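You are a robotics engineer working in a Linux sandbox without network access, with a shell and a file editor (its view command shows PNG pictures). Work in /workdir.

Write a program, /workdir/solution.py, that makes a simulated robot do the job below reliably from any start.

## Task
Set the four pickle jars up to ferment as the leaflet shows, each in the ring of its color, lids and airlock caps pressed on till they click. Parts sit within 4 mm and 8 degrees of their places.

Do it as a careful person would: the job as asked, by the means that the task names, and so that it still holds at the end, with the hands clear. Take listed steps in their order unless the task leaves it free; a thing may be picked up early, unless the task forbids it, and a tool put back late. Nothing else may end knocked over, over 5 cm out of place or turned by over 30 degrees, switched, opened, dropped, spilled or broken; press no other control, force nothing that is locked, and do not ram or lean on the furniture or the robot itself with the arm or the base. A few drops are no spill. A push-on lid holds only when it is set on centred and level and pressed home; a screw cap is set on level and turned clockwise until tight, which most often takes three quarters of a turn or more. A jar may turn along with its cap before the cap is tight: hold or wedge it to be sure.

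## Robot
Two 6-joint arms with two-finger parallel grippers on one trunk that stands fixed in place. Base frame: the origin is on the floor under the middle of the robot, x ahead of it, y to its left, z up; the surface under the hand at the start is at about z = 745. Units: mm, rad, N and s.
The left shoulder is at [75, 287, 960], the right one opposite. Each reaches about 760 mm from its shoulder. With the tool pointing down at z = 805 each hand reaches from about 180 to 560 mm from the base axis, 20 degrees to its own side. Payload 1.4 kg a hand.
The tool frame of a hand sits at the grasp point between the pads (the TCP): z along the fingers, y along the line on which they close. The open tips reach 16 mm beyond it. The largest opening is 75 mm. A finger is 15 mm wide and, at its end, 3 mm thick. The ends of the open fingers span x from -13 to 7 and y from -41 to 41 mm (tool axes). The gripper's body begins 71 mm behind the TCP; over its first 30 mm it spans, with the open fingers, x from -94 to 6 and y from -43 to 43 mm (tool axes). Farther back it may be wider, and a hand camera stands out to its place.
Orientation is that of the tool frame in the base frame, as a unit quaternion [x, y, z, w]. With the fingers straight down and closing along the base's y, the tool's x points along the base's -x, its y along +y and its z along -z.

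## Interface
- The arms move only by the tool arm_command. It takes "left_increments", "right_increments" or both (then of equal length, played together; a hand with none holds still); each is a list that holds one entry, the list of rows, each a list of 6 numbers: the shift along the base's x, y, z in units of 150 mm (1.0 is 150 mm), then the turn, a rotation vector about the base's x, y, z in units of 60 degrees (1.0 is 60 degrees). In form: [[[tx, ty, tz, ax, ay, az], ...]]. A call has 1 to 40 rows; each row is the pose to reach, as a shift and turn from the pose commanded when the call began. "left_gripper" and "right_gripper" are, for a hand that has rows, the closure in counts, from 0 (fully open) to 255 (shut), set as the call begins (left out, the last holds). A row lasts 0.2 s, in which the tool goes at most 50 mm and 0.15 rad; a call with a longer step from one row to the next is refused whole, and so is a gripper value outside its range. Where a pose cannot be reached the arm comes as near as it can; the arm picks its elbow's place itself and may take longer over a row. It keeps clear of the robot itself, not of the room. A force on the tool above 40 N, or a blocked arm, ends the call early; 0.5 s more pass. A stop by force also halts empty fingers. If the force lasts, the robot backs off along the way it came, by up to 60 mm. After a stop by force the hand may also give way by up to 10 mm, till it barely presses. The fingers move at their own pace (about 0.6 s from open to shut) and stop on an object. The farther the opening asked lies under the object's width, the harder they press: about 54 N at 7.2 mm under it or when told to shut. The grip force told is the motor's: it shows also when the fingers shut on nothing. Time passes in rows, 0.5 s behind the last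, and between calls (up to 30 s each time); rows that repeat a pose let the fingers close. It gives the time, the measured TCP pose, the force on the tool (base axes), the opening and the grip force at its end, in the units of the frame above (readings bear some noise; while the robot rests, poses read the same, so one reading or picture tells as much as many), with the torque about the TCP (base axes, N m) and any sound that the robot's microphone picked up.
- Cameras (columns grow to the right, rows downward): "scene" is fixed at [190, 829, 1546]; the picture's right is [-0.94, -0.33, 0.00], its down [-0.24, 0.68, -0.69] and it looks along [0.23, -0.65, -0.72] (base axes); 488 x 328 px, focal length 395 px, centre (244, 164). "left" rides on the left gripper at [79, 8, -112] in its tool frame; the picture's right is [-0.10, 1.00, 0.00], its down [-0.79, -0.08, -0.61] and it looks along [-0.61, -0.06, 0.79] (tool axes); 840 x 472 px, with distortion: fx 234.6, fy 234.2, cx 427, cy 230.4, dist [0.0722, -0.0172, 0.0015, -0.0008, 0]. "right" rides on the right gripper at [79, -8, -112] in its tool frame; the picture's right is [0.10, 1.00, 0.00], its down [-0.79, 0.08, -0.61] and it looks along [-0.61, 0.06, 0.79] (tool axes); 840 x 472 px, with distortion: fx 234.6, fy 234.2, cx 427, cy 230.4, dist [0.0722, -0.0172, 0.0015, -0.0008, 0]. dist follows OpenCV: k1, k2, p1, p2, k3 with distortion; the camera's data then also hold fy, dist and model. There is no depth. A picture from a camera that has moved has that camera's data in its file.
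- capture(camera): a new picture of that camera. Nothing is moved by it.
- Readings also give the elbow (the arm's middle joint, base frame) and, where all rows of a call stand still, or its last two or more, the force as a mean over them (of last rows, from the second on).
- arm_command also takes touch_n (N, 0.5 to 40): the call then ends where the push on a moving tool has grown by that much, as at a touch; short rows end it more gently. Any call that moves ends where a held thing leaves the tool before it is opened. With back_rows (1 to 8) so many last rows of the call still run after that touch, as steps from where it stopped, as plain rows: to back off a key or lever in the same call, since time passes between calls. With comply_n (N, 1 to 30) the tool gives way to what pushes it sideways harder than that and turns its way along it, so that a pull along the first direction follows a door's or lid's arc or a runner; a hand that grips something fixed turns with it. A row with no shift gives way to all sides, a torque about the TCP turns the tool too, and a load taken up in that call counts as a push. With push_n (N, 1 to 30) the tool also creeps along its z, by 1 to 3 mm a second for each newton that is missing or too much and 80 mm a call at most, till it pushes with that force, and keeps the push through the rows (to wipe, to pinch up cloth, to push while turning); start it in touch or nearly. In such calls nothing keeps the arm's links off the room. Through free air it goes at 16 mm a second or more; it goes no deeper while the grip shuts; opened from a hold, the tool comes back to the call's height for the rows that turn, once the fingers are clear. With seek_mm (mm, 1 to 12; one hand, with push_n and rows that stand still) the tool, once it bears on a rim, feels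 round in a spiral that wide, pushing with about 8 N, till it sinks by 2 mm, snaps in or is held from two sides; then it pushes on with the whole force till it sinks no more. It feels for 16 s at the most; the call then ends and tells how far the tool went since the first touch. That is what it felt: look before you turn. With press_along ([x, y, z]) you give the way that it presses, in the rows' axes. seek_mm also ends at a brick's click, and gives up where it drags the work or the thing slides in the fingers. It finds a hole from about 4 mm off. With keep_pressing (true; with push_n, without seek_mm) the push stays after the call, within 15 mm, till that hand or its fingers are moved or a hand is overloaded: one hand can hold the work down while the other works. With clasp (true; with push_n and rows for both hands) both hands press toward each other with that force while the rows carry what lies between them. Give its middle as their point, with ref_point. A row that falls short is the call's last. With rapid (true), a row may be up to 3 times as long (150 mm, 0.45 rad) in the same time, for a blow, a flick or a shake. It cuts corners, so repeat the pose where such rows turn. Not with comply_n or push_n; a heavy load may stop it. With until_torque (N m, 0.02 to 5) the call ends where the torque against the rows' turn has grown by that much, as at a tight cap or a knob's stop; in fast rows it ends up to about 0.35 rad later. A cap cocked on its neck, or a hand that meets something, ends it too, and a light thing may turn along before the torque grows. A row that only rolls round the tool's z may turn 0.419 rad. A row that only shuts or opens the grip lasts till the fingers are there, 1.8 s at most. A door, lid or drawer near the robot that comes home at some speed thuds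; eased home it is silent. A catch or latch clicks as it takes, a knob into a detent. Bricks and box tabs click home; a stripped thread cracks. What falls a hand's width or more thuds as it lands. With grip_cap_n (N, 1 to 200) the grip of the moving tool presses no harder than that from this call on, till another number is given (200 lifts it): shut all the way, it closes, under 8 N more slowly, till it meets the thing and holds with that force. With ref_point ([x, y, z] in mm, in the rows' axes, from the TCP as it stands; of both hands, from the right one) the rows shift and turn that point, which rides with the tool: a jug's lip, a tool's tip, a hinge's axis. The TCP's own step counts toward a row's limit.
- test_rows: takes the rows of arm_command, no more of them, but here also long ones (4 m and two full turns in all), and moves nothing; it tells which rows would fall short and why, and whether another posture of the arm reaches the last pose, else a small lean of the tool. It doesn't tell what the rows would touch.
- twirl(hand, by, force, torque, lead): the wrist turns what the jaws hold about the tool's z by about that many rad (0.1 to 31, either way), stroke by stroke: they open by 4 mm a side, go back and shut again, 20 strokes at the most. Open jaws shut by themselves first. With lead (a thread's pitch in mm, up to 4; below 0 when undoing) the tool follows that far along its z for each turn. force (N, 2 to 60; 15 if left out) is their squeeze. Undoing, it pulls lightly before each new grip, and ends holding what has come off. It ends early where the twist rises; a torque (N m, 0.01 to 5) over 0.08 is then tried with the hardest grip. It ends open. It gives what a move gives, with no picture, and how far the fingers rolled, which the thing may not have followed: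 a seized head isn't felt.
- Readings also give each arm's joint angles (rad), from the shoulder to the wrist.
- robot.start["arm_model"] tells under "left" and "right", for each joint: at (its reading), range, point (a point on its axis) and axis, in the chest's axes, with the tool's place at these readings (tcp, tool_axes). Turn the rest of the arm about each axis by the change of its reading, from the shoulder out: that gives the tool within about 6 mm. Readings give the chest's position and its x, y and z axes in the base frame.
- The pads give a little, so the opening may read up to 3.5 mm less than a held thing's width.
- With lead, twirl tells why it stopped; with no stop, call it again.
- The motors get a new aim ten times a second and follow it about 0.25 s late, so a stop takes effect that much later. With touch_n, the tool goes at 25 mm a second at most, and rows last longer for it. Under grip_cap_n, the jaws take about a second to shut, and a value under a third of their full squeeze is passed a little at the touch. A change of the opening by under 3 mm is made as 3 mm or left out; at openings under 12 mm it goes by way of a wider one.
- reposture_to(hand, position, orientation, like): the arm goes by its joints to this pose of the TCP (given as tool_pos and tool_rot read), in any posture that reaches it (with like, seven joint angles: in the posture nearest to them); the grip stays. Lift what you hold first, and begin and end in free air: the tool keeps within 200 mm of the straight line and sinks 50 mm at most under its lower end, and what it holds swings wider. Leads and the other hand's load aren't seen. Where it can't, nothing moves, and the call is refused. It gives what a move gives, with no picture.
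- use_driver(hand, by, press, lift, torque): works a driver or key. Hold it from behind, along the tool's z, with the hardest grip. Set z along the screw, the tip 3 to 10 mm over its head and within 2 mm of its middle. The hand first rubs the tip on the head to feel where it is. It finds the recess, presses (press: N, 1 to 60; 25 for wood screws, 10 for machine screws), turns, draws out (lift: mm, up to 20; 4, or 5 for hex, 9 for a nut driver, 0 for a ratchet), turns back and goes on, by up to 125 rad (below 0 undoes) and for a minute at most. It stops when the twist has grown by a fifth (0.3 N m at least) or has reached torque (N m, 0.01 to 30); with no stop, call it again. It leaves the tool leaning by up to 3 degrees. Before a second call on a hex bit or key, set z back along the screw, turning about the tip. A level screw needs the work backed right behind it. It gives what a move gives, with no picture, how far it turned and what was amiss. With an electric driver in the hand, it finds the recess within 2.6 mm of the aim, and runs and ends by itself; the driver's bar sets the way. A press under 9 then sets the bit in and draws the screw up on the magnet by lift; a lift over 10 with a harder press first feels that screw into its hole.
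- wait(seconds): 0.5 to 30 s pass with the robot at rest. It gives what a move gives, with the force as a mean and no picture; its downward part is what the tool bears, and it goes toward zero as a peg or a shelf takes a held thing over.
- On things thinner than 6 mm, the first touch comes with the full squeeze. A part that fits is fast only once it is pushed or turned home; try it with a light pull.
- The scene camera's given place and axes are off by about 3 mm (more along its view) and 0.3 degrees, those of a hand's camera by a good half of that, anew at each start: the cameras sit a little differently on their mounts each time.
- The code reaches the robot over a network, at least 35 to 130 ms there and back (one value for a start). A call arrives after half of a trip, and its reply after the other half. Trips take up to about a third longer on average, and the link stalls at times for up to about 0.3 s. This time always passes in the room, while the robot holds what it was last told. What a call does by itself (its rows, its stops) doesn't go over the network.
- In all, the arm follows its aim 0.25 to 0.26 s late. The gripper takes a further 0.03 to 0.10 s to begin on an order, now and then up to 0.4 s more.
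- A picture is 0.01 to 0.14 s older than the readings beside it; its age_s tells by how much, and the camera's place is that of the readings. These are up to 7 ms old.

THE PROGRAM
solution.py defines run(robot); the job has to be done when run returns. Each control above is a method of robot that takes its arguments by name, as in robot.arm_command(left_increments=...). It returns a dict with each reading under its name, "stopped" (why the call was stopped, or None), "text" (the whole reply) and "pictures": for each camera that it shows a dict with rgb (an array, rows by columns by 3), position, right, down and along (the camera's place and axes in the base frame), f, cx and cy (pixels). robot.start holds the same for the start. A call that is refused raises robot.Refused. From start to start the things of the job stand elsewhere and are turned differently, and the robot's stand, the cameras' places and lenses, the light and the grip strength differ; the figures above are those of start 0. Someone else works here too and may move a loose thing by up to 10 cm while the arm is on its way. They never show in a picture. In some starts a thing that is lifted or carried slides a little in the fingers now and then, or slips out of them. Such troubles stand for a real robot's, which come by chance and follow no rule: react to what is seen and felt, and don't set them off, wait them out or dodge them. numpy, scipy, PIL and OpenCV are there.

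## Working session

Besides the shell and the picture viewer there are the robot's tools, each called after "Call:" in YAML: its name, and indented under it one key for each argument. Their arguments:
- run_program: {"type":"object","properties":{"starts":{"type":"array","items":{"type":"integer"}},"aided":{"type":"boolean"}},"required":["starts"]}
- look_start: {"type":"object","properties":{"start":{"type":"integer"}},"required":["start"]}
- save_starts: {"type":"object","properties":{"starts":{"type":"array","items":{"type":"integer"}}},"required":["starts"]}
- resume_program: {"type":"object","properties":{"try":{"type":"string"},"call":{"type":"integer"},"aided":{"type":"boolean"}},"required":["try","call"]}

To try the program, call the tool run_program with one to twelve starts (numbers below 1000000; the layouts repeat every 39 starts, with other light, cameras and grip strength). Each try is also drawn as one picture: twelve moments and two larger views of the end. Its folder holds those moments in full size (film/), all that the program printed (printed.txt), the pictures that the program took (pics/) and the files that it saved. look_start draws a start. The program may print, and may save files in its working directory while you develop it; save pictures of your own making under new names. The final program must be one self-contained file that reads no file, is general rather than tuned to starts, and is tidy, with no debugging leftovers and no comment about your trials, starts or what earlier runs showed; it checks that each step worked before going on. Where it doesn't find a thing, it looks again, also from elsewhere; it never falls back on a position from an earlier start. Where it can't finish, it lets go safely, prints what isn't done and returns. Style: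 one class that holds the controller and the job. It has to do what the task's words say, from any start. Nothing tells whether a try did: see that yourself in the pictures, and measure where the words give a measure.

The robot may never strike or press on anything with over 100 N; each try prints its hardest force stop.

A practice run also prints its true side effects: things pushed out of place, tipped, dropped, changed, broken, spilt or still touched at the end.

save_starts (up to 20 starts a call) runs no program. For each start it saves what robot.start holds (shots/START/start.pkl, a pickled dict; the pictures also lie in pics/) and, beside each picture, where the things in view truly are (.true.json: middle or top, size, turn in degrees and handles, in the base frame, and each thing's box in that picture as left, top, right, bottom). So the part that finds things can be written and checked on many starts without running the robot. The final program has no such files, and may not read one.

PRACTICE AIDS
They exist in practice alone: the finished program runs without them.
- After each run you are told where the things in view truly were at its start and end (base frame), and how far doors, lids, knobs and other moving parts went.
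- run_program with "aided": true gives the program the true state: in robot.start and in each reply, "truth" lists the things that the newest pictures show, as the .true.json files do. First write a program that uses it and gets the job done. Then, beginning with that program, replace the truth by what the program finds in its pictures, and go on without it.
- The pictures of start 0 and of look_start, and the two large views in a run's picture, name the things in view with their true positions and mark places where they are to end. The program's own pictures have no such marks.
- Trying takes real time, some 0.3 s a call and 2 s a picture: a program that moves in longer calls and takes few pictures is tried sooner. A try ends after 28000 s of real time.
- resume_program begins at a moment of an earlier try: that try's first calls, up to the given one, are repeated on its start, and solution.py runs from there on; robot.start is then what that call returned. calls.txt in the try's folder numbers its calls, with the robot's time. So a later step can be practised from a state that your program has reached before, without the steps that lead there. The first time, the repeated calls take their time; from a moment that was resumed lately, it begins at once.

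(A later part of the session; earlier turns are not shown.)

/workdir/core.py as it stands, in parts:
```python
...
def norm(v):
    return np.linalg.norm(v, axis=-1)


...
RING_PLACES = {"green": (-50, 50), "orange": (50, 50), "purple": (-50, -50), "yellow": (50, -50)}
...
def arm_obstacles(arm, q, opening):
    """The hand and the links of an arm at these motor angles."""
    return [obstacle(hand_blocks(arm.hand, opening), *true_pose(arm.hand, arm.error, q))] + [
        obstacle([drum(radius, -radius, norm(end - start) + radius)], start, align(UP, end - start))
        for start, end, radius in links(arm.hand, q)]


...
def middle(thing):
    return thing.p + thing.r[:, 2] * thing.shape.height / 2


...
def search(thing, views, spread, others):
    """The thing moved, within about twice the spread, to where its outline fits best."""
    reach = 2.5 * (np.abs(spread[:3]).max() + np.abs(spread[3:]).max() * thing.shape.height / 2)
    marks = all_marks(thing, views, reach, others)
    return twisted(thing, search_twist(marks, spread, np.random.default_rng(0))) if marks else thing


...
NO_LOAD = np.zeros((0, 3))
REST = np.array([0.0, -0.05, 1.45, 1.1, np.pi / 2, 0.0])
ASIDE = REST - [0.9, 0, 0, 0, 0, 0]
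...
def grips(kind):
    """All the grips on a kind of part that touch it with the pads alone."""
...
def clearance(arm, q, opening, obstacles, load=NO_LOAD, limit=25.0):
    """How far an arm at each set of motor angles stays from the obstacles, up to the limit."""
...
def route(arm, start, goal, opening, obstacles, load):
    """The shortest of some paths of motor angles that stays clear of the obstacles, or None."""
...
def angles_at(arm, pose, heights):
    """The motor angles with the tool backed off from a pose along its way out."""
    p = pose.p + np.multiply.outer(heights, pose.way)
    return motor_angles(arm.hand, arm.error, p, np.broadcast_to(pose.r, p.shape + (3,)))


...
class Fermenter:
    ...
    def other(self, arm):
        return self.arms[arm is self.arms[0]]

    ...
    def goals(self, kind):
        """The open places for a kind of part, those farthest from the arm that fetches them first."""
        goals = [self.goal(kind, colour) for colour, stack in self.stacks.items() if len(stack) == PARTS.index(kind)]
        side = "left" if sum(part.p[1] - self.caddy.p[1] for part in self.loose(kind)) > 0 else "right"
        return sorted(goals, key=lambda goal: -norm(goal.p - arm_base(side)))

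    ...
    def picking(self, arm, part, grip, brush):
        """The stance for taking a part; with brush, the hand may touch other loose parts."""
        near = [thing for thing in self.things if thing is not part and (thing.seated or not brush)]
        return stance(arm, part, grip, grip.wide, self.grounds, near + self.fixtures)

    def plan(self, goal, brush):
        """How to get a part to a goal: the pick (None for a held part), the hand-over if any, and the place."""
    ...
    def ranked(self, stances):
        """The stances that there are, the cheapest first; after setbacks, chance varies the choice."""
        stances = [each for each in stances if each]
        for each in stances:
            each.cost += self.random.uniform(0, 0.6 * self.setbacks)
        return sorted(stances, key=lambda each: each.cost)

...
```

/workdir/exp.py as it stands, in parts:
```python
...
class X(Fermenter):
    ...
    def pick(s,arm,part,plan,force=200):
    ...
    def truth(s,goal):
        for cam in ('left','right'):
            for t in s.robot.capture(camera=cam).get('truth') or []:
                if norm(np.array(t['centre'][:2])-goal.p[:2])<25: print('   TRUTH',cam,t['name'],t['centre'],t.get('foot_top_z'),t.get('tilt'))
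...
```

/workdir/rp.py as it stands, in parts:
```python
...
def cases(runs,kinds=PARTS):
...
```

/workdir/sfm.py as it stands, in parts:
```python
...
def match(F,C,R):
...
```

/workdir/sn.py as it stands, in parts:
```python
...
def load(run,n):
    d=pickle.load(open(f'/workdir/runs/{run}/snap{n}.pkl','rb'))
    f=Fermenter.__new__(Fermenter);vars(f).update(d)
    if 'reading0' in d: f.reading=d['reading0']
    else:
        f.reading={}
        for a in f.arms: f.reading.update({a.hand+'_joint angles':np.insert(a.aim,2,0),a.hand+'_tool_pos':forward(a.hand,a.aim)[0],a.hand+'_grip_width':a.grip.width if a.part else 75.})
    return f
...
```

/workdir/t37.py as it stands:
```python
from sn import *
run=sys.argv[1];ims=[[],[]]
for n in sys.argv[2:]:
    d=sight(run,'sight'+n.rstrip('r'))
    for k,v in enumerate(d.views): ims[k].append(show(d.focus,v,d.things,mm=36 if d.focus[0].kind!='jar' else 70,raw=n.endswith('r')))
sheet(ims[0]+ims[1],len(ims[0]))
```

```bash
cd /workdir; sed -n 1,62p runs/028_start71/log.txt | cut -c1-330
```

```text
0 SURVEY 
WORLD 48 n 20 caddy [483.7  -1.3 744.7] [0, 0, 0, 0] l(439,-159,767;19|76/79) l(425,-298,768;1|74/78) l(554,-301,768;1|71/80) l(577,-198,768;1|68/78) c(312,-384,757;20|98/80) c(323,-158,756;18|98/80) c(319,-238,759;27|98/78) c(334,-289,761;0|89/79) w(331,323,769;0|77/67) w(319,171,766;22|77/61) w(408,282,769;0|68/61) w(351,416,7
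48 FETCH jar left [504.9 423.7 803.9] tilt 0 lean 37 w60 h60 gap 14.0 t=92 cpu=53
    sight 51 [ 0.3 -0.4  0. ] 0.9deg [64] hv [-1.1  0.4 -0.7]
    down miss [ 1.  -1.  -0.5] F [0.2 1.4 4.3] trim [ 1.6 -7.1  3.4 -8.3  1.2 -1.4] [ 1  1  1 -1  1  1]
    width 58.5 grip [ 0.8  0.1 -0.9]
54 DELIVER jar orange left lean 37 drop 0 gap 14.0
    load 59 [-0.2  0.2 -4.4] 3.5deg goal [-0.3  0.   0.1] off [-0.7  1.1 17.2] tilt 2.6 [60, 69] ERR [-1.2 -1.2  0.7] hv [-2.2  2.4 -6.4]
    load 62 [-0.2 -0.2 -0.2] 0.7deg goal [-0.2  0.1  0. ] off [ 0.7  0.7 26.9] tilt 0.5 [63, 73] ERR [-1.7 -1.4  0.4] hv [ 0.4  0.9 -0.9]
    down miss [-0.7 -0.8  0.6] F [1.9 0.5 3.5] trim [  3.6 -14.5   2.6 -14.1   2.1   1.2] [ 1  1  1 -1  1  1]
      push z+0.4 F [ 3.  -0.1  4. ] xy [-0.3 -0.5] tilt 0.4
    pressed True
    sits 68 True [61] [0.8 0.4 0.4] 0.2deg
68 FETCH jar left [566.8 288.5 804.3] tilt 1 lean 21 w60 h60 gap 14.0 t=168 cpu=55
    sight 71 [-1.4 -1.6  0. ] 0.3deg [61] hv [ 3.2 -1.3  2.8]
    sight 73 [ 0.2 -0.1  0.1] 0.1deg [59] hv [ 1.3 -0.7  0.5]
    down miss [ 1.1 -1.4  1. ] F [-0.2  0.9  3.8] trim [ 1.  -8.9 -0.7 -2.8  1.4  0.5] [ 1  1  1 -1  1  1]
    width 58.9 grip [ 0.7 -0.5  0.8]
76 DELIVER jar green left lean 21 drop 0 gap 14.0
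    load 81 [ 0.8 -2.4 -0.9] 0.3deg goal [-0.1  0.1 -0.1] off [ 1.3 -1.1 24.3] tilt 0.6 [59, 72] ERR [ 0.4 -2.5 -0.2] hv [ 0.6  1.1 -2.9]
    load 84 [-0.2 -0.1  0.1] 0.2deg goal [-0.1  0.1  0. ] off [ 1.4 -0.6 29.1] tilt 0.2 [57, 71] ERR [ 0.4 -2.4 -0.4] hv [ 1.4 -0.   1. ]
    load 87 [-0.1  0.2  0.1] 0.4deg goal [-0.2  0.2 -0. ] off [ 1.1 -1.2 26.8] tilt 0.5 [58, 70] ERR [ 0.7 -2.   0.3] hv [ 0.7 -1.1 -1.4]
    load 90 [-0.2  0.6  0. ] 0.5deg goal [-0.3  0.1  0.1] off [ 1.4  0.5 30.6] tilt 0.4 [57, 73] ERR [ 0.1 -1.7  0.1] hv [ 1.  -0.1  2.6]
    load 93 [ 0.1 -0.1 -0.2] 0.1deg goal [-0.  0. -0.] off [ 0.9 -0.6 29.8] tilt 0.2 [58, 72] ERR [ 0.7 -1.5  0.3] hv [ 0.6 -0.3  2. ]
    down miss [ 0.5 -0.9  0.5] F [-1.6  1.2  2.6] trim [ 1.6 -9.   1.1  7.2 -4.5 -2.8] [ 1  1  1 -1  1  1]
      push z+0.4 F [-6.1  3.9  2.5] xy [ 0.6 -0.9] tilt 0.1
    pressed True
    sits 99 True [65] [1.2 0.2 0.3] 0.8deg
99 FETCH jar left [482.7 100.4 792.1] tilt 64 lean -60 w60 h52 gap 8.9 t=239 cpu=59
    sight 103 [0. 0. 0.] 0.0deg [47] hv [-1.7  0.2 -0.4]
!! Setback: the jar does not show where it was
103 SURVEY 
    sits 152 True [66] [ 0.4 -0.2  0.4] 0.5deg
    sits 152 True [67] [ 0.3 -0.6  0.5] 0.5deg
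WORLD 152 n 20 caddy [483.2  -0.7 744.8] [1, 1, 0, 0] l(439,-159,767;19|72/78) l(425,-298,768;1|74/78) l(554,-301,768;1|69/78) l(577,-198,767;1|63/80) c(312,-384,757;20|98/80) c(322,-158,756;17|98/81) c(319,-238,759;27|98/77) c(334,-288,761;0|90/81) w(331,324,769;0|74/66) w(318,171,765;22|77/62) w(408,282,769;0|68/61) w(351,416,
152 FETCH jar right [484.3 101.1 791.8] tilt 65 lean -45 w60 h53 gap 3.6 t=351 cpu=69
    sight 155 [ 1.  -1.5  0.3] 1.2deg [61] hv [-1.5  0.7 -0.4]
    sight 157 [ 0.3 -0.5  0.3] 0.2deg [60] hv [0.3 0.3 0.4]
    down miss [-0.7  0.1 -0.4] F [ -8.7 -10.    1.9] trim [ -2.7 -10.3   2.8 -13.4  -3.6  -2.4] [-1  1 -1 -1 -1 -1]
    width 58.9 grip [-5.6 -0.4 -1.2]
160 DELIVER jar yellow right lean -44 drop 0 gap 14.0
    load 165 [ 0.8 -0.1 -1.8] 0.1deg goal [0.5 0.8 0.2] off [-3.   1.9 21.2] tilt 1.9 [60, 68] ERR [-0.8  0.6  0.6] hv [-2.1  1.4 -4.7]
    load 168 [ 0.3  0.3 -0.6] 0.5deg goal [ 0.1  0.5 -0.1] off [-3.4  1.4 22.2] tilt 1.4 [59, 68] ERR [-0.6  0.5 -0.4] hv [-2.7  0.6 -5.3]
    load 171 [-0.1  0.1  0.2] 0.3deg goal [ 0.1 -0.2 -0. ] off [-2.1  0.6 23.8] tilt 0.7 [59, 67] ERR [-0.6  0.1  0.3] hv [-1.5 -0.2 -4.4]
    load 174 [ 0.7 -0.1 -0.8] 2.0deg goal [ 0.1  0.5 -0. ] off [ 1.8  2.4 28. ] tilt 1.5 [61, 69] ERR [-0.3  0.  -0.5] hv [0.1 2.6 0.9]
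    load 177 [-0.4 -0.3  0.7] 1.0deg goal [ 0.  -0.3 -0.2] off [-1.1  1.9 27.2] tilt 0.7 [59, 69] ERR [-0.6 -0.   0.6] hv [-0.   1.9 -1.8]
    load 180 [ 0.2 -0.1 -0.8] 1.1deg goal [ 0.2 -0.1  0. ] off [-2.7  1.1 22.4] tilt 1.3 [62, 68] ERR [-1.1  0.  -0.1] hv [-2.2  0.1 -4.7]
    load 183 [ 0.2 -0.3  0.1] 0.2deg goal [-0.1 -0.1  0. ] off [-0.9  2.8 27.6] tilt 0.7 [62, 66] ERR [-0.4  0.4 -0.9] hv [-0.6  2.4 -0.4]
    load 186 [-0.4  0.6  1. ] 0.3deg goal [ 0.   0.1 -0.1] off [-1.8  2.  26.9] tilt 1.0 [58, 67] ERR [-1.1 -0.6  0.4] hv [-0.7  0.8 -2.1]
    load 189 [ 0.3 -0.2 -1.3] 0.3deg goal [0.  0.1 0.1] off [-1.   1.  23.8] tilt 0.9 [60, 68] ERR [-0.6  0.3 -0.7] hv [-0.9  0.6 -2.8]
    down miss [ 1.5 -0.1  1.5] F [1.5 0.5 1.8] trim [ 1.4 -9.8 -2.7 -1.6 19.   0.6] [ 1  1  1 -1  1  1]
      push z+0.5 F [1.8 0.  0.5] xy [ 2.6 -1.2] tilt 1.4
    pressed True
    sits 195 True [67] [-0.8 -1.1  0.4] 2.0deg
195 FETCH jar left [592.6 373.9 804.3] tilt 0 lean 21 w60 h60 gap 14.0 t=444 cpu=73
    sight 198 [-1.4 -1.2  0.1] 1.2deg [55] hv [-1.9 -1.5  0.6]
    sight 200 [ 1.2 -0.2  0. ] 0.9deg [59] hv [-0.1  0.  -0.5]
    down miss [ 1.5 -1.3  2.4] F [ 0.4 -0.1  2.4] trim [-0.6 -8.6 -5.8  2.2 -4.4 -1.2] [ 1  1  1 -1  1  1]
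    width 50.3 grip [-1.6 -1.3 -3.3]
204 DELIVER jar purple left lean 21 drop 0 gap 14.0
    load 210 [-1.3  0.1 -2.8] 0.1deg goal [0. 0. 0.] off [32.9 40.  51.5] tilt 9.6 [34, 35, 37, 36, 33, 41, 35, 38, 38, 42, 42, 33, 31, 33, 30, 58] ? hv [27.7 33.1 25.3]
!! Setback: the caddy does not show where it was
```

View /workdir/runs/028_start71/film.png

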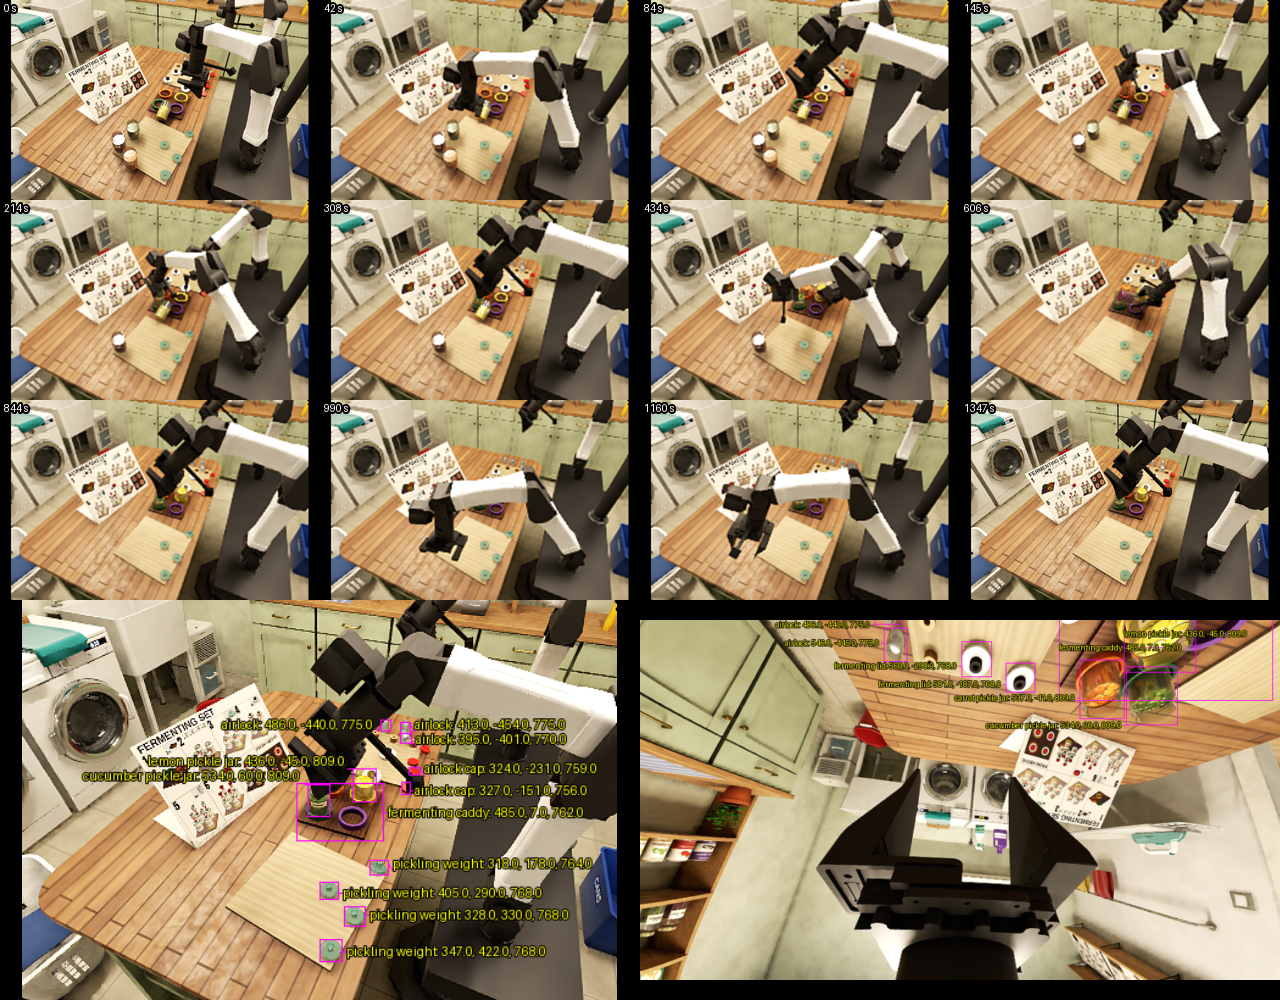

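```bash
cd /workdir && sed -n 62,76p runs/028_start71/log.txt | cut -c1-200; sed -n 200,250p runs/028_start71/calls.txt | cut -c1-200 | head -60; python3 t37.py 028_start71 210r 200r >/dev/null
```

```text
!! Setback: the caddy does not show where it was
210 SURVEY 
    sits 235 True [68] [1.8 0.8 0.6] 1.2deg
    sits 235 True [69] [ 0.8 -0.5  1.2] 0.8deg
    sits 235 True [62] [-1.1 -0.   1.8] 1.2deg
WORLD 235 n 20 caddy [483.6  -0.8 744.1] [1, 1, 0, 1] l(439,-159,767;19|72/78) l(425,-298,768;1|74/78) l(554,-301,768;1|69/78) l(577,-198,768;1|63/80) c(312,-384,757;20|98/80) c(322,-158,756;17|98/81)
235 DELIVER jar purple left lean 21 drop 0 gap 14.0
    load 240 [3.2 3.6 0.4] 0.3deg goal [-1.1 -1.3  0.3] off [51.5 -0.9 60.3] tilt 9.6 [34, 31, 28, 35, 29, 34, 35, 35, 36, 39, 39, 39, 38, 34, 33, 51] ? hv [37.8 -4.9 31.1]
240 DELIVER jar purple left lean 21 drop 0 gap 14.0
    load 244 [-2.3  0.  -1.7] 2.7deg goal [-0.7 -0.2 -0.1] off [ 27.2 -20.8  50.3] tilt 5.1 [37, 33, 28, 31, 29, 34, 32, 34, 37, 37, 37, 35, 38, 33, 30, 51] ? hv [ 24.6 -17.6  23.2]
    load 247 [-0.3  1.2 -2.5] 0.7deg goal [0.6 0.1 0.1] off [-15.    0.1  18.4] tilt 3.1 [35, 33, 43, 31, 30, 36, 34, 35, 36, 38, 33, 35, 37, 35, 34, 57] ? hv [-11.1  -1.7  -7. ]
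    load 250 [ 5.7 -5.5 -3.6] 4.9deg goal [ 0.3 -0.1  0. ] off [-2.9  0.2 18.3] tilt 5.3 [39, 36, 42, 44, 29, 33, 32, 32, 36, 36, 37, 35, 36, 34, 36, 54] ? hv [-6.5  1.3 -6.3]
250 DELIVER jar purple left lean 27 drop 0 gap 14.0
    load 254 [ 1.7 -2.5 13.5] 69.1deg goal [-0.1 -0.2  0. ] off [ 33.3 -33.2  68. ] tilt 68.6 [33, 37, 36, 44, 37, 37, 38, 34, 38, 37, 36, 38, 37, 37, 35, 60] ? hv [-1.4  0.2 -4.4]
254 DELIVER jar purple left lean -42 drop 0 gap 9.7
200 458.2 s capture
201 462.9 s arm_command
202 463.8 s arm_command
203 465.3 s arm_command
204 468.4 s arm_command
205 475.5 s arm_command
206 480.6 s arm_command
207 485.7 s arm_command
208 490.5 s arm_command
209 490.7 s capture
210 490.8 s capture
211 494.7 s arm_command
212 497.5 s arm_command
213 501.4 s arm_command
214 506.0 s arm_command
215 510.9 s arm_command
216 511.0 s capture
217 514.1 s arm_command
218 514.2 s capture
219 517.4 s arm_command
220 517.5 s capture
221 522.0 s arm_command
222 522.1 s capture
223 525.4 s arm_command
224 525.6 s capture
225 528.5 s arm_command
226 528.6 s capture
227 531.7 s arm_command
228 531.8 s capture
229 536.1 s arm_command
230 536.2 s capture
231 539.1 s arm_command
232 539.2 s capture
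233 541.9 s arm_command
234 542.0 s capture
235 546.9 s arm_command
236 554.8 s arm_command
237 559.9 s arm_command
238 564.3 s arm_command
239 564.4 s capture
240 564.5 s capture
241 567.8 s arm_command
242 572.4 s arm_command
243 572.5 s capture
244 572.6 s capture
245 578.1 s arm_command
246 578.2 s capture
247 578.4 s capture
248 583.9 s arm_command
249 584.0 s capture
250 584.2 s capture
```

View /workdir/v/a.png

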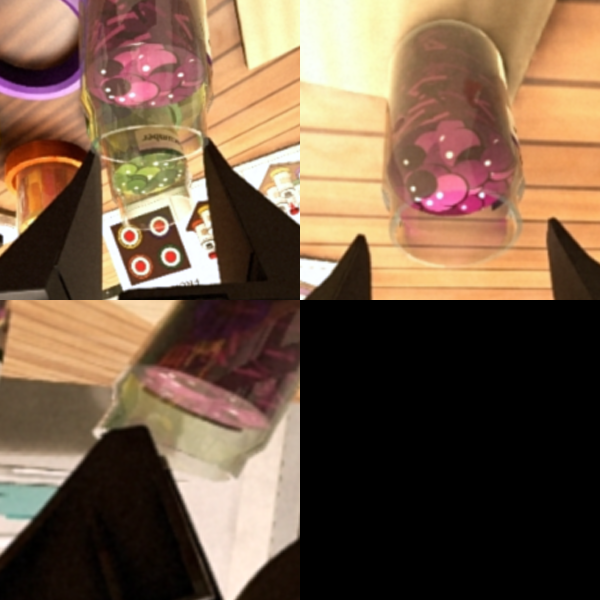

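```bash
cd /workdir && cat > t49.py <<'E'
import re,glob,sys,numpy as np
for f in sorted(sum((glob.glob(a+'/log.txt') for a in sys.argv[1:]),[])):
    out=[];first=False
    for l in open(f):
        m=re.match(r'\d+ (FETCH|TAKE) (\w+)',l)
        if m: kind=m[2];first=True
        m=re.match(r'    load (\d+) \[(.*?)\] (.*?)deg',l)
        if m:
            d=np.array(m[2].split(),float)
            if np.linalg.norm(d)>3.5 or float(m[3])>4: out.append(f"{kind}{'' if first else '*'}@{m[1]}({d[0]:.0f},{d[1]:.0f},{d[2]:.0f};{float(m[3]):.0f})")
            first=False
    print(f[5:16],' '.join(out[:12]))
E
python3 t49.py 'runs/02[78]_start*'; grep -n -E 'DELIVER|!!|pressed False|PUT' runs/028_start65/log.txt | cut -c1-100 | head -40
```

```text
027_start43 airlock@505(5,-3,4;1) cap@557(-3,-2,3;3) cap*@609(9,4,3;2) cap*@626(3,1,-3;1) cap*@650(1,-1,-8;2) cap*@655(1,1,9;1)
027_start57 cap*@480(5,-3,-3;1) cap*@487(-5,2,3;1)
027_start61 cap@538(1,1,-6;1)
027_start62 lid*@356(-2,-2,1;14) cap@589(2,5,-2;1) cap*@595(-4,-3,2;1) cap@639(1,3,-3;4) cap*@642(-2,-2,2;1)
027_start66 
028_start39 cap@470(-3,4,-0;1)
028_start40 
028_start44 
028_start46 
028_start59 jar*@104(0,0,-1;6) jar*@122(-1,1,-1;7) cap@526(-2,-4,1;1)
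028_start65 jar*@62(1,0,-4;1) jar*@70(0,0,3;5) jar*@117(-2,1,-4;2)
028_start71 jar@59(-0,0,-4;4) jar*@240(3,4,0;0) jar*@250(6,-6,-4;5) jar*@254(2,-2,14;69) jar*@260(-1,-2,-1;4) jar*@263(-0,-0,-5;2) jar*@267(3,5,-8;2) jar*@271(-0,4,-8;3) jar*@312(17,38,29;92)
028_start92 cap@515(1,2,-3;2) cap*@564(4,2,-2;3)
7:54 DELIVER jar orange left lean 45 drop 0 gap 14.0
12:    pressed False
15:73 DELIVER jar orange left lean 53 drop 0 gap 14.0
20:    pressed False
22:!! Setback: stopped in row 9 (left hand): the arm was blocked; the commanded pose is now the meas
25:112 DELIVER jar orange left lean 52 drop 0 gap 14.0
37:135 DELIVER jar green left lean 37 drop 0 gap 14.0
52:166 DELIVER jar yellow left lean 29 drop 0 gap 14.0
63:!! Setback: the jar does not show where it was
73:246 DELIVER jar purple left lean 29 drop 0 gap 14.0
84:267 DELIVER weight orange right lean 21 drop 0 gap 2.9
95:289 DELIVER weight green left lean 37 drop 7 gap 5.2
106:312 DELIVER weight yellow left lean 29 drop 0 gap 2.8
118:337 DELIVER weight purple left lean 21 drop 0 gap 3.9
127:353 DELIVER lid green right lean 29 drop 0 gap 7.2
141:377 DELIVER lid orange right lean 21 drop 0 gap 7.2
156:403 DELIVER lid purple right lean 45 drop 0 gap 6.6
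168:422 DELIVER lid yellow right lean 53 drop 0 gap 5.4
180:440 DELIVER airlock green right lean 37 drop 0 gap 11.4
185:    pressed False
187:!! Setback: the lid does not show where it was
194:483 DELIVER airlock green right lean 37 drop 0 gap 12.0
199:    pressed False
203:    pressed False
207:    pressed False
211:    pressed False
215:    pressed False
219:    pressed False
223:    pressed False
227:    pressed False
228:!! Setback: the airlock does not go into its place
235:563 PUT DOWN
237:!! Setback: the airlock has to be taken anew
248:621 DELIVER airlock green right lean 37 drop 0 gap 14.0
252:    pressed False
256:    pressed False
261:    pressed False
265:    pressed False
269:    pressed False
273:    pressed False
```

```bash
cd /workdir && sed -n '3,36p;127,140p;180,200p' runs/028_start65/log.txt | cut -c1-170
```

```text
48 FETCH jar left [507.3 325.3 803.9] tilt 1 lean 45 w60 h61 gap 14.0 t=87 cpu=46
    sight 51 [ 0.  -0.7  0. ] 0.2deg [69] hv [-0.4 -0.4  0.5]
    down miss [-0.6 -1.5 -0.4] F [0.7 0.2 4.1] trim [ 0.2 -5.7  4.4 -8.6  3.   3.2] [ 1  1  1 -1  1  1]
    width 59.3 grip [-0.1 -1.2 -0.2]
54 DELIVER jar orange left lean 45 drop 0 gap 14.0
    load 59 [-2.  -1.2  0.9] 1.6deg goal [-0.3 -1.1 -0.3] off [-4.7  1.5 25.7] tilt 2.1 [52, 38, 30, 29, 30, 34, 50, 51, 52, 43, 31, 34, 29, 28, 28, 54] ERR [2.  2.1 4.2]
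    load 62 [ 0.6  0.4 -4.3] 1.3deg goal [ 0.6  0.2 -0.4] off [-1.3  1.  20. ] tilt 0.7 [57, 55] ERR [ 1.3  1.6 -0.5] hv [-1.7  1.  -4. ]
    load 65 [ 0.1 -0.2 -0.3] 0.1deg goal [ 0.2  0.  -0.4] off [-1.   0.4 26.7] tilt 0.2 [50, 34, 33, 33, 31, 34, 42, 50, 53, 34, 29, 27, 30, 28, 29, 56] ERR [1.3 1.9 0.2]
    down miss [ 2.5 -3.9 16.5] F [ 4.7 -2.8  8.2] trim [ -1.5 -11.1  -0.6 -15.    0.9   5.9] [ 1  1  1 -1  1  1]
    pressed False
    load 70 [0.1 0.4 3.2] 4.6deg goal [ 0.2 -0.6 -0.1] off [-4.1  3.8 27.5] tilt 4.9 [51, 34, 34, 29, 34, 32, 42, 54, 54, 40, 40, 27, 28, 31, 30, 55] ERR [1.5 2.9 3.8] hv
    load 73 [ 0.4 -0.1  1.2] 2.5deg goal [0.1 0.1 0.1] off [-0.6  0.8 32.1] tilt 2.3 [54, 54] ERR [2.8 1.9 4.6] hv [ 0.4 -0.3  3. ]
73 DELIVER jar orange left lean 53 drop 0 gap 14.0
    load 77 [-0.  -0.   0.1] 0.1deg goal [ 0.1 -0.  -0. ] off [-0.7 -0.4 30. ] tilt 0.1 [54, 55] ERR [2.4 2.2 4.5] hv [-0.4 -0.   1.8]
    load 80 [ 0.1 -0.2 -0.2] 0.3deg goal [0.3 0.1 0. ] off [-0.4 -0.  26.2] tilt 0.2 [56, 53] ERR [1.6 2.4 4.7] hv [-0.2  0.4 -1.5]
    down miss [ 1.3 -2.6 19.9] F [-1.5  2.4  8.6] trim [ -0.5 -10.8  -1.  -18.3   3.5   2.3] [ 1  1  1 -1  1  1]
      push z+19.9 F [-1.5  2.2  9.4] xy [ 2.4 -3.3] tilt 1.2
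    pressed False
    EXTRA 83 {'stopped': 'stopped in row 9 (left hand): the arm was blocked; the commanded pose is now the measured one'}
!! Setback: stopped in row 9 (left hand): the arm was blocked; the commanded pose is now the measured one
83 SURVEY 
WORLD 112 n 20 caddy [491.  -71.3 744. ] [0, 0, 0, 0] l(531,-371,768;0|77/77) l(527,-281,768;0|74/78) l(646,-239,766;17|65/80) l(691,-377,764;13|66/78) c(425,-362,761;0|9
112 DELIVER jar orange left lean 52 drop 0 gap 14.0
    load 117 [-2.   1.1 -4. ] 2.1deg goal [-0.1 -0.4 -0.1] off [-2.5  2.  25.9] tilt 2.0 [54, 55] ERR [1.6 2.1 0.4] hv [ 0.4 -0.7  1.8]
    load 120 [ 0.  -0.2  0.3] 0.1deg goal [ 0.1 -0.2  0. ] off [ 0.4 -0.  28.4] tilt 0.2 [53, 36, 27, 29, 29, 33, 36, 54, 53, 33, 32, 27, 28, 29, 32, 58] ERR [ 1.4  2.5 -
    down miss [-0.1 -0.5  0.5] F [ 1.2 -1.3  3.8] trim [ -1.2  -9.6  -0.6 -15.7   0.6   3. ] [ 1  1  1 -1  1  1]
      push z+0.3 F [1.1 0.4 4.2] xy [-0.  -0.5] tilt 0.2
    pressed True
    sits 126 True [54] [1.1 1.  0.4] 0.8deg
126 FETCH jar left [612.6 253.1 804. ] tilt 1 lean 37 w60 h60 gap 11.7 t=284 cpu=57
    sight 129 [ 0.4 -0.8 -0.1] 0.7deg [61] hv [ 4.6 -0.5  5.3]
    sight 131 [-0.6 -0.5  0.1] 0.2deg [60] hv [ 1.3 -0.6 -0.7]
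    down miss [ 1.2 -0.9  2.3] F [ 1.1 -0.1  4.7] trim [-1.1 -7.  -0.4  0.3  2.2  3.6] [ 1  1  1 -1  1  1]
    width 59.3 grip [-0.2 -0.1 -0.8]
353 DELIVER lid green right lean 29 drop 0 gap 7.2
    load 359 [-0.5  1.5  0.2] 0.2deg goal [-0.1 -0.8  0. ] off [-0.   3.1 20.3] tilt 0.5 [74, 51] ? hv [0.4 0.6 2.1]
    load 362 [-0.1 -0.1  0.4] 0.2deg goal [-0.3  0.1  0. ] off [ 0.1 -0.4 18.6] tilt 0.3 [75, 51] ? hv [ 0.1 -0.2  0.2]
    down miss [0.5 0.2 2.2] F [13.4  6.3  1.4] trim [ 1.7 -9.6  7.9 -7.6  1.9 -0.9] [ 1 -1  1 -1  1  1]
      push z+1.7 F [9.  3.3 1.8] xy [0.5 0.3] tilt 0.4
    EXTRA 365 {'heard': 'snap'}
      push z+0.4 F [13.7  6.2  0.9] xy [0.8 0.2] tilt 0.4
    pressed True
    sits 369 True [80] [ 1.5 -0.8  0.5] 0.5deg
369 FETCH lid right [ 527.2 -280.8  767.7] tilt 0 lean 21 w25 h32 gap 14.0 t=791 cpu=88
    sight 372 [ 0.8  0.3 -0. ] 0.1deg [70] hv [-1.1 -0.5 -2.1]
    sight 374 [ 0.2  0.1 -0. ] 0.1deg [69] hv [ 0.4 -0.6 -0.1]
    down miss [-0.1  0.9  0.7] F [-0.9 -0.9  3.9] trim [ 2.8 -9.5  5.2 -4.2  2.4  7.2] [ 1  1  1 -1  1  1]
    width 24.7 grip [-0.1  0.9  0.6]
440 DELIVER airlock green right lean 37 drop 0 gap 11.4
    load 445 [ 0.   2.2 -0.4] 0.6deg goal [-0.7  0.6  0. ] off [ 0.8  1.9 24.7] tilt 0.4 [55, 74] ? hv [0.  0.4 0.1]
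    load 448 [-0.2  0.5  0.1] 1.1deg goal [-0.1  0.4  0. ] off [-1.7  0.1 20.9] tilt 0.6 [52, 37, 40, 35, 37, 35, 35, 52, 46, 44, 36, 36, 34, 33, 37, 73] ? hv [-1.8 -0.1 
    load 451 [-0.2 -0.4 -0.2] 0.9deg goal [ 0.  -0.2  0. ] off [ 0.3 -0.7 26. ] tilt 0.7 [55, 74] ? hv [ 0.6 -0.3  1.2]
    down miss [13.   7.3 16.1] F [6.5 2.6 9.5] trim [ 0.8 -4.1 -9.4  4.5 -2.2 -1. ] [ 1  1  1 -1  1  1]
    pressed False
    load 456 [-0.1 -0.2  0.5] 0.1deg goal [0. 0. 0.] off [ 0.2 -0.3 24.6] tilt 0.2 [57, 36] ? hv [ 0.4 -0.2 -0.9]
!! Setback: the lid does not show where it was
456 SURVEY 
    sits 483 True [42] [-4.4  1.1 -4.6] 6.5deg
    sits 483 True [78] [ 0.8 -0.3  0.3] 0.5deg
    sits 483 True [81] [-0.2  0.3  0. ] 0.1deg
    sits 483 True [78] [-0.8  0.5  0.2] 0.3deg
WORLD 483 n 20 caddy [490.5 -71.1 744.4] [3, 3, 3, 3] c(426,-362,761;0|92/82) c(464,-312,761;1|88/83) c(426,-249,761;1|87/80) c(563,-538,751;1|86/64) a(412,-287,1093;2|74
483 DELIVER airlock green right lean 37 drop 0 gap 12.0
    load 488 [ 0.3  0.2 -0. ] 0.1deg goal [-0.2  0.2  0. ] off [ 1.6 -0.2 27.3] tilt 0.3 [54, 31] ? hv [ 0.9 -0.1  2.3]
    load 491 [ 0.2  0.  -0.2] 0.2deg goal [-0.5 -0.2  0. ] off [ 0.4 -0.4 25.1] tilt 0.3 [57, 31] ? hv [-0.4 -0.5  0.3]
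    down miss [ 0.2  0.6 10.7] F [ 3.5  1.4 12. ] trim [ 3.6 -2.9 -7.8  3.8  3.3  2.6] [ 1  1  1 -1  1  1]
      push z+10.6 F [ 0.7 -0.8  9.6] xy [0.2 0.6] tilt 0.4
    pressed False
    load 497 [ 0.1 -0.3 -0.4] 0.4deg goal [-0.2  0.   0. ] off [ 0.3  0.4 24.2] tilt 0.4 [56, 28] ? hv [ 0.1  1.1 -0.4]
```

```bash
cd /workdir && python3 t37.py 028_start65 451 451r 456 65 >/dev/null
```

```text
(no output)
```

View /workdir/v/a.png

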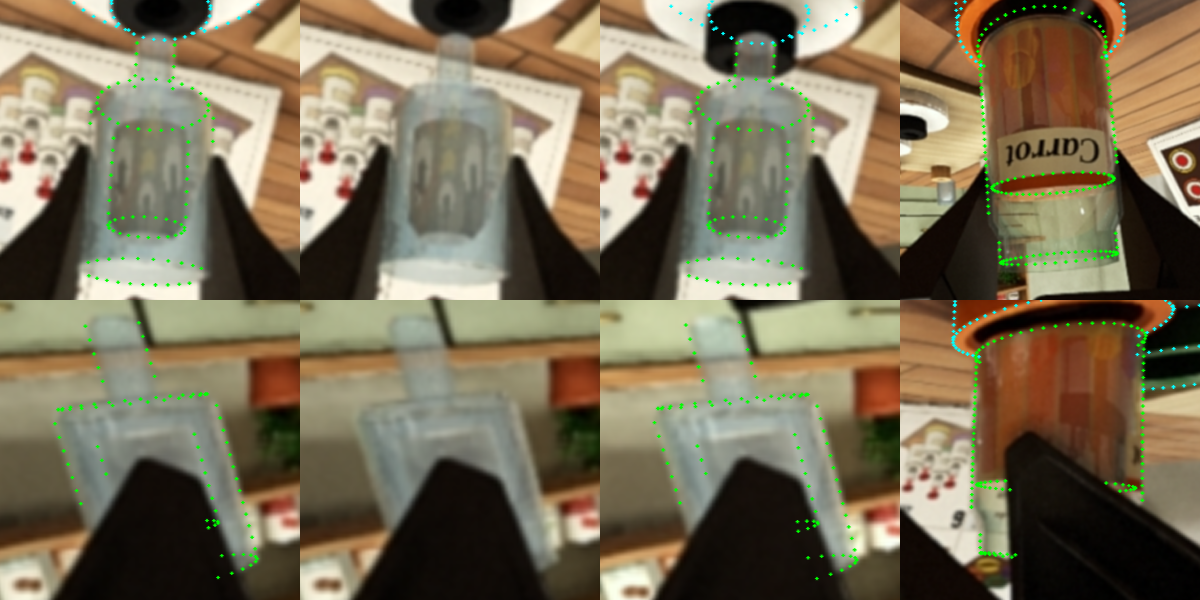

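```bash
cd /workdir && grep -B4 -A1 '!! Setback' runs/028_start40/log.txt | cut -c1-150 | head -24; echo; grep -B3 '!! Setback' runs/028_start46/log.txt | cut -c1-150;  grep WORLD runs/028_start46/log.txt | sed 's/ [wj](.*) a/ a/' | cut -c1-420; echo; awk '/DELIVER jar/{n++} n==3' runs/028_start59/log.txt | head -24 | cut -c1-190
```

```text
    down miss [-0.8  0.2 -0.7] F [ 4.1 -3.2  6.8] trim [ 2.8 -7.7  8.  -4.   5.2  3.6] [ 1  1  1 -1  1  1]
    pressed True
    sits 192 True [50] [-0.5  1.5 -0.2] 1.3deg
192 FETCH weight right [269.8 210.8 765. ] tilt 21 lean 13 w16 h33 gap 7.3 t=462 cpu=68
!! Setback: the right arm has no free way
194 SURVEY 
--
    sits 243 True [60] [-0.8  0.1  0.9] 1.1deg
    sits 243 True [45] [-0.8  1.1 -0.3] 0.5deg
WORLD 243 n 20 caddy [407.7 -25.1 744.4] [2, 2, 1, 2] l(502,-337,768;1|74/77) l(369,-194,766;17|68/78) l(539,-229,768;0|74/78) l(412,-337,768;1|69/77)
243 FETCH weight right [269.9 210.8 765.1] tilt 21 lean 13 w16 h33 gap 7.7 t=569 cpu=79
!! Setback: the right arm has no free way
245 SURVEY 
--
    sits 293 True [59] [-0.5  0.2  1.1] 0.8deg
    sits 293 True [46] [-1.   1.2 -0.3] 0.5deg
WORLD 293 n 20 caddy [407.6 -25.1 744.2] [2, 2, 1, 2] l(502,-337,767;1|72/77) l(369,-194,766;17|67/78) l(540,-229,768;0|69/77) l(412,-337,768;1|72/77)
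293 FETCH weight right [269.8 210.9 765.1] tilt 21 lean 13 w16 h33 gap 7.4 t=675 cpu=90
!! Setback: the right arm has no free way
295 SURVEY 
--
    sits 341 True [59] [-0.7  0.5  1.3] 0.8deg
    sits 341 True [49] [-0.8  1.4 -0.5] 0.7deg
WORLD 341 n 20 caddy [407.5 -25.  744.2] [2, 2, 1, 2] l(502,-337,767;1|71/77) l(369,-194,766;17|68/80) l(539,-229,768;1|72/78) l(412,-337,768;0|69/78)

    sits 297 True [73] [ 0.1 -0.2  0.5] 0.1deg
297 FETCH lid right [ 599.1 -216.8  767.7] tilt 0 lean 21 w25 h32 gap 14.0 t=658 cpu=84
    sight 300 [0. 0. 0.] 0.0deg [19] hv [ 0.6  0.6 -0.7]
!! Setback: the lid does not show where it was
--
    sits 423 True [49] [0.5 1.  0.5] 1.1deg
423 FETCH airlock right [ 504.4 -452.2  775.3] tilt 0 lean 37 w30 h44 gap 14.0 t=920 cpu=100
    sight 426 [0. 0. 0.] 0.0deg [41] hv [-2.8  1.2 -2.9]
!! Setback: the airlock does not show where it was
--
    sits 486 True [53] [-0.3  0.  -0.1] 0.6deg
486 FETCH airlock right [ 491.5 -516.   759.9] tilt 89 lean 53 w30 h43 gap 14.0 t=1064 cpu=113
    sight 489 [0. 0. 0.] 0.0deg [40] hv [-0.8  2.5 -0.6]
!! Setback: the airlock does not show where it was
WORLD 48 n 20 caddy [533.  -30.3 744.6] [0, 0, 0, 0] l(516,-195,768;0|72/77) l(599,-217,768;0|69/74) l(503,-300,768;0|67/74) l(594,-307,768;0|69/72) c(443,-236,761;0|92/78) c(376,-183,761;0|96/76) c(373,-330,761;0|92/76) c(380,-244,761;0|93/75) a(491,-515,760;90|82/45)
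WORLD 350 n 20 caddy [532.6 -30.1 745.1] [3, 3, 2, 2] l(503,-300,768;1|69/75) c(443,-236,761;1|89/76) c(376,-183,761;0|95/79) c(373,-330,761;1|95/78) c(380,-243,761;1|93/76) a(628,-386,785;2|78/58) a(513,-351,772;62|75/55) a(504,-452,775;0|72/54) a(491,-515,760;90|80/45) l(532,-231,768;1|72/76)
WORLD 460 n 20 caddy [532.6 -29.9 744.9] [4, 3, 3, 3] c(443,-236,761;1|85/81) c(376,-183,761;0|95/78) c(373,-330,761;1|91/76) c(380,-243,761;1|89/77) a(504,-452,775;1|67/53) a(492,-516,760;89|80/48) a(492,-361,771;92|80/53)
WORLD 525 n 20 caddy [532.7 -30.2 744.8] [4, 4, 3, 3] c(442,-235,761;1|86/81) c(376,-182,761;0|93/77) c(373,-330,761;1|94/78) c(380,-243,761;0|88/77) a(492,-516,759;89|83/46) a(492,-361,771;92|80/54)

107 DELIVER jar purple left lean 61 drop 0 gap 8.3
    load 111 [ 0.4 -0.8  0.5] 0.1deg goal [ 0.2  0.2 -0.1] off [ 0.6  1.5 28.1] tilt 0.2 [56, 65] ERR [-2.3  1.6  0.6] hv [ 0.4  2.3 -0.5]
    load 114 [0.2 0.  0.2] 0.1deg goal [-0.2 -0.2 -0. ] off [-0.5  1.8 27.4] tilt 0.1 [56, 65] ERR [-2.4  1.9  0.9] hv [-0.8  1.5 -0.8]
    load 117 [-0.3  0.  -0.4] 0.1deg goal [ 0.1  0.  -0.1] off [ 0.4 -0.9 27.8] tilt 0.2 [55, 66] ERR [-1.6  1.5  0.3] hv [ 0.7 -0.8  0.1]
    down miss [ 6.3 -3.6 18. ] F [-4.7  2.3  6.8] trim [  0.2  -9.1  -3.9 -23.   -3.1  -1.5] [ 1  1  1 -1  1  1]
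    pressed False
    load 122 [-0.6  0.6 -0.6] 7.0deg goal [ 0.1 -0.  -0.1] off [-5.7  4.4 27.7] tilt 7.0 [49, 30, 27, 30, 32, 32, 32, 41, 55, 49, 37, 27, 27, 27, 29, 66] ERR [-0.9  1.2 -1.2] hv [-0.3  0.3 -
```

```bash
cd /workdir && cat > t50.py <<'E'
from rp import *
runs=[r[5:] for r in sorted(glob.glob('runs/028_start*'))]
for run in runs:
    txt=open(f'runs/{run}/log.txt').read();out=[]
    for c in cases([run],sys.argv[1].split(',')):
        m=re.search(r'    load %d .*\n    down miss \[(.*?)\]'%c.n,txt)
        if not m or c.truth is None: continue
        part,base=c.was
        if c.kind=='jar':
            at=min(RING_PLACES.values(),key=lambda at:norm((base.p+base.r@[*at,0]-part.p)[:2]));g=base.p+base.r@[*at,15]
        else: g=base.p
        off=(middle(part)-g)[:2];d=np.array(m[1].split(),float)
        out.append('%s true(%.1f,%.1f) err(%.1f,%.1f)'%('X' if d[2]>5 else ' ',*c.truth[:2],*(off-c.truth[:2])))
    print(run[4:],'|'.join(out))
E
OMP_NUM_THREADS=1 python3 t50.py jar 2>&1 | tail; cat > t51.py <<'E'
from sn import *
f=load('028_start40',243)
pl=next(p for p in (f.plan(g,False) for g in f.goals('weight')) if p);a=pl.pick.arm;o=f.other(a)
print(a.hand,pl.pick.p,pl.pick.r[:,2],pl.pick.cost,pl.place.cost)
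goal=angles_at(a,pl.pick,35);print(goal*57.3)
for q in REST,ASIDE:
    print([clearance(a,goal[None],30,[t]) for t in arm_obstacles(o,q,75)],clearance(a,goal[None],30,f.things+f.fixtures+f.grounds))
    print(route(a,REST,goal,75,f.things+f.fixtures+f.grounds+arm_obstacles(o,q,75),NO_LOAD) is not None,route(a,REST,goal,30,f.things+f.fixtures+f.grounds+arm_obstacles(o,q,75),NO_LOAD) is not None)
for g in f.goals('weight'):
  for arm in f.arms:
    P=f.ranked(f.picking(arm,pl.pick.part,gr,False) for gr in grips('weight'));print(arm.hand,[(round(p.cost,1),round(p.gap)) for p in P[:5]])
E
OMP_NUM_THREADS=1 python3 t51.py 2>&1 | tail -12
```

```text
start39   true(0.4,-0.1) err(-0.8,-0.1)|  true(0.1,0.4) err(0.1,-0.3)|  true(-1.1,0.6) err(0.9,-1.0)|  true(-0.4,0.1) err(-0.2,-0.2)
start40   true(0.0,0.0) err(0.2,0.7)|  true(0.0,-2.0) err(-0.0,1.1)|  true(0.0,-1.0) err(-0.2,0.8)|  true(0.0,0.0) err(-0.1,-0.1)
start44   true(-1.1,0.9) err(-0.2,-0.5)|  true(0.9,1.1) err(-0.5,-1.4)|  true(1.1,-0.1) err(-1.0,-0.2)|  true(0.1,1.1) err(-0.3,-0.7)
start46   true(0.8,1.6) err(-0.2,-2.2)|  true(-1.6,2.8) err(1.0,-2.3)|  true(-0.4,0.2) err(-0.2,-0.7)|  true(0.2,0.4) err(-0.5,0.1)
start59   true(-0.6,0.5) err(0.3,-0.3)|X true(0.5,-1.6) err(-0.8,0.5)|X true(1.5,-1.6) err(-1.1,0.8)|  true(2.5,-0.6) err(-2.2,0.4)|  true(-0.5,-1.4) err(1.1,0.5)|  true(1.6,-0.5) err(-0.9,-0.3)
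start65 X true(0.5,0.3) err(-1.3,0.1)|X true(0.5,-0.7) err(-1.0,0.6)|  true(1.5,-0.7) err(-1.2,0.6)|X true(0.7,0.5) err(-0.4,-0.8)|  true(0.3,0.5) err(-0.8,-0.2)|  true(0.5,-0.3) err(-0.9,0.6)
start71   true(1.3,1.2) err(-1.0,-0.7)|  true(0.8,0.3) err(-0.0,-0.8)|  true(-0.8,0.7) err(0.2,-0.4)
start92   true(-2.2,1.5) err(1.8,-0.7)|X true(0.5,0.8) err(-0.4,-0.7)|  true(0.5,0.8) err(-1.2,-0.1)|  true(-0.5,1.2) err(0.2,-0.1)|  true(1.2,0.5) err(-0.3,-0.1)
right [262.28 207.53 783.19] [ 0.41  0.26 -0.88] 1.0187893041704799 2.1870034468356505
[ 74.13  59.59  52.83  42.72 105.58  -8.05]
[array([25.]), array([25.]), array([25.]), array([25.]), array([25.])] [4.85]
False True
[array([25.]), array([25.]), array([25.]), array([25.]), array([25.])] [4.85]
False True
left [(np.float64(0.2), 14), (np.float64(0.2), 14), (np.float64(0.3), 14), (np.float64(0.3), 14), (np.float64(0.3), 10)]
right [(np.float64(0.9), 14), (np.float64(0.9), 13), (np.float64(0.9), 14), (np.float64(0.9), 14), (np.float64(1.1), 10)]
```

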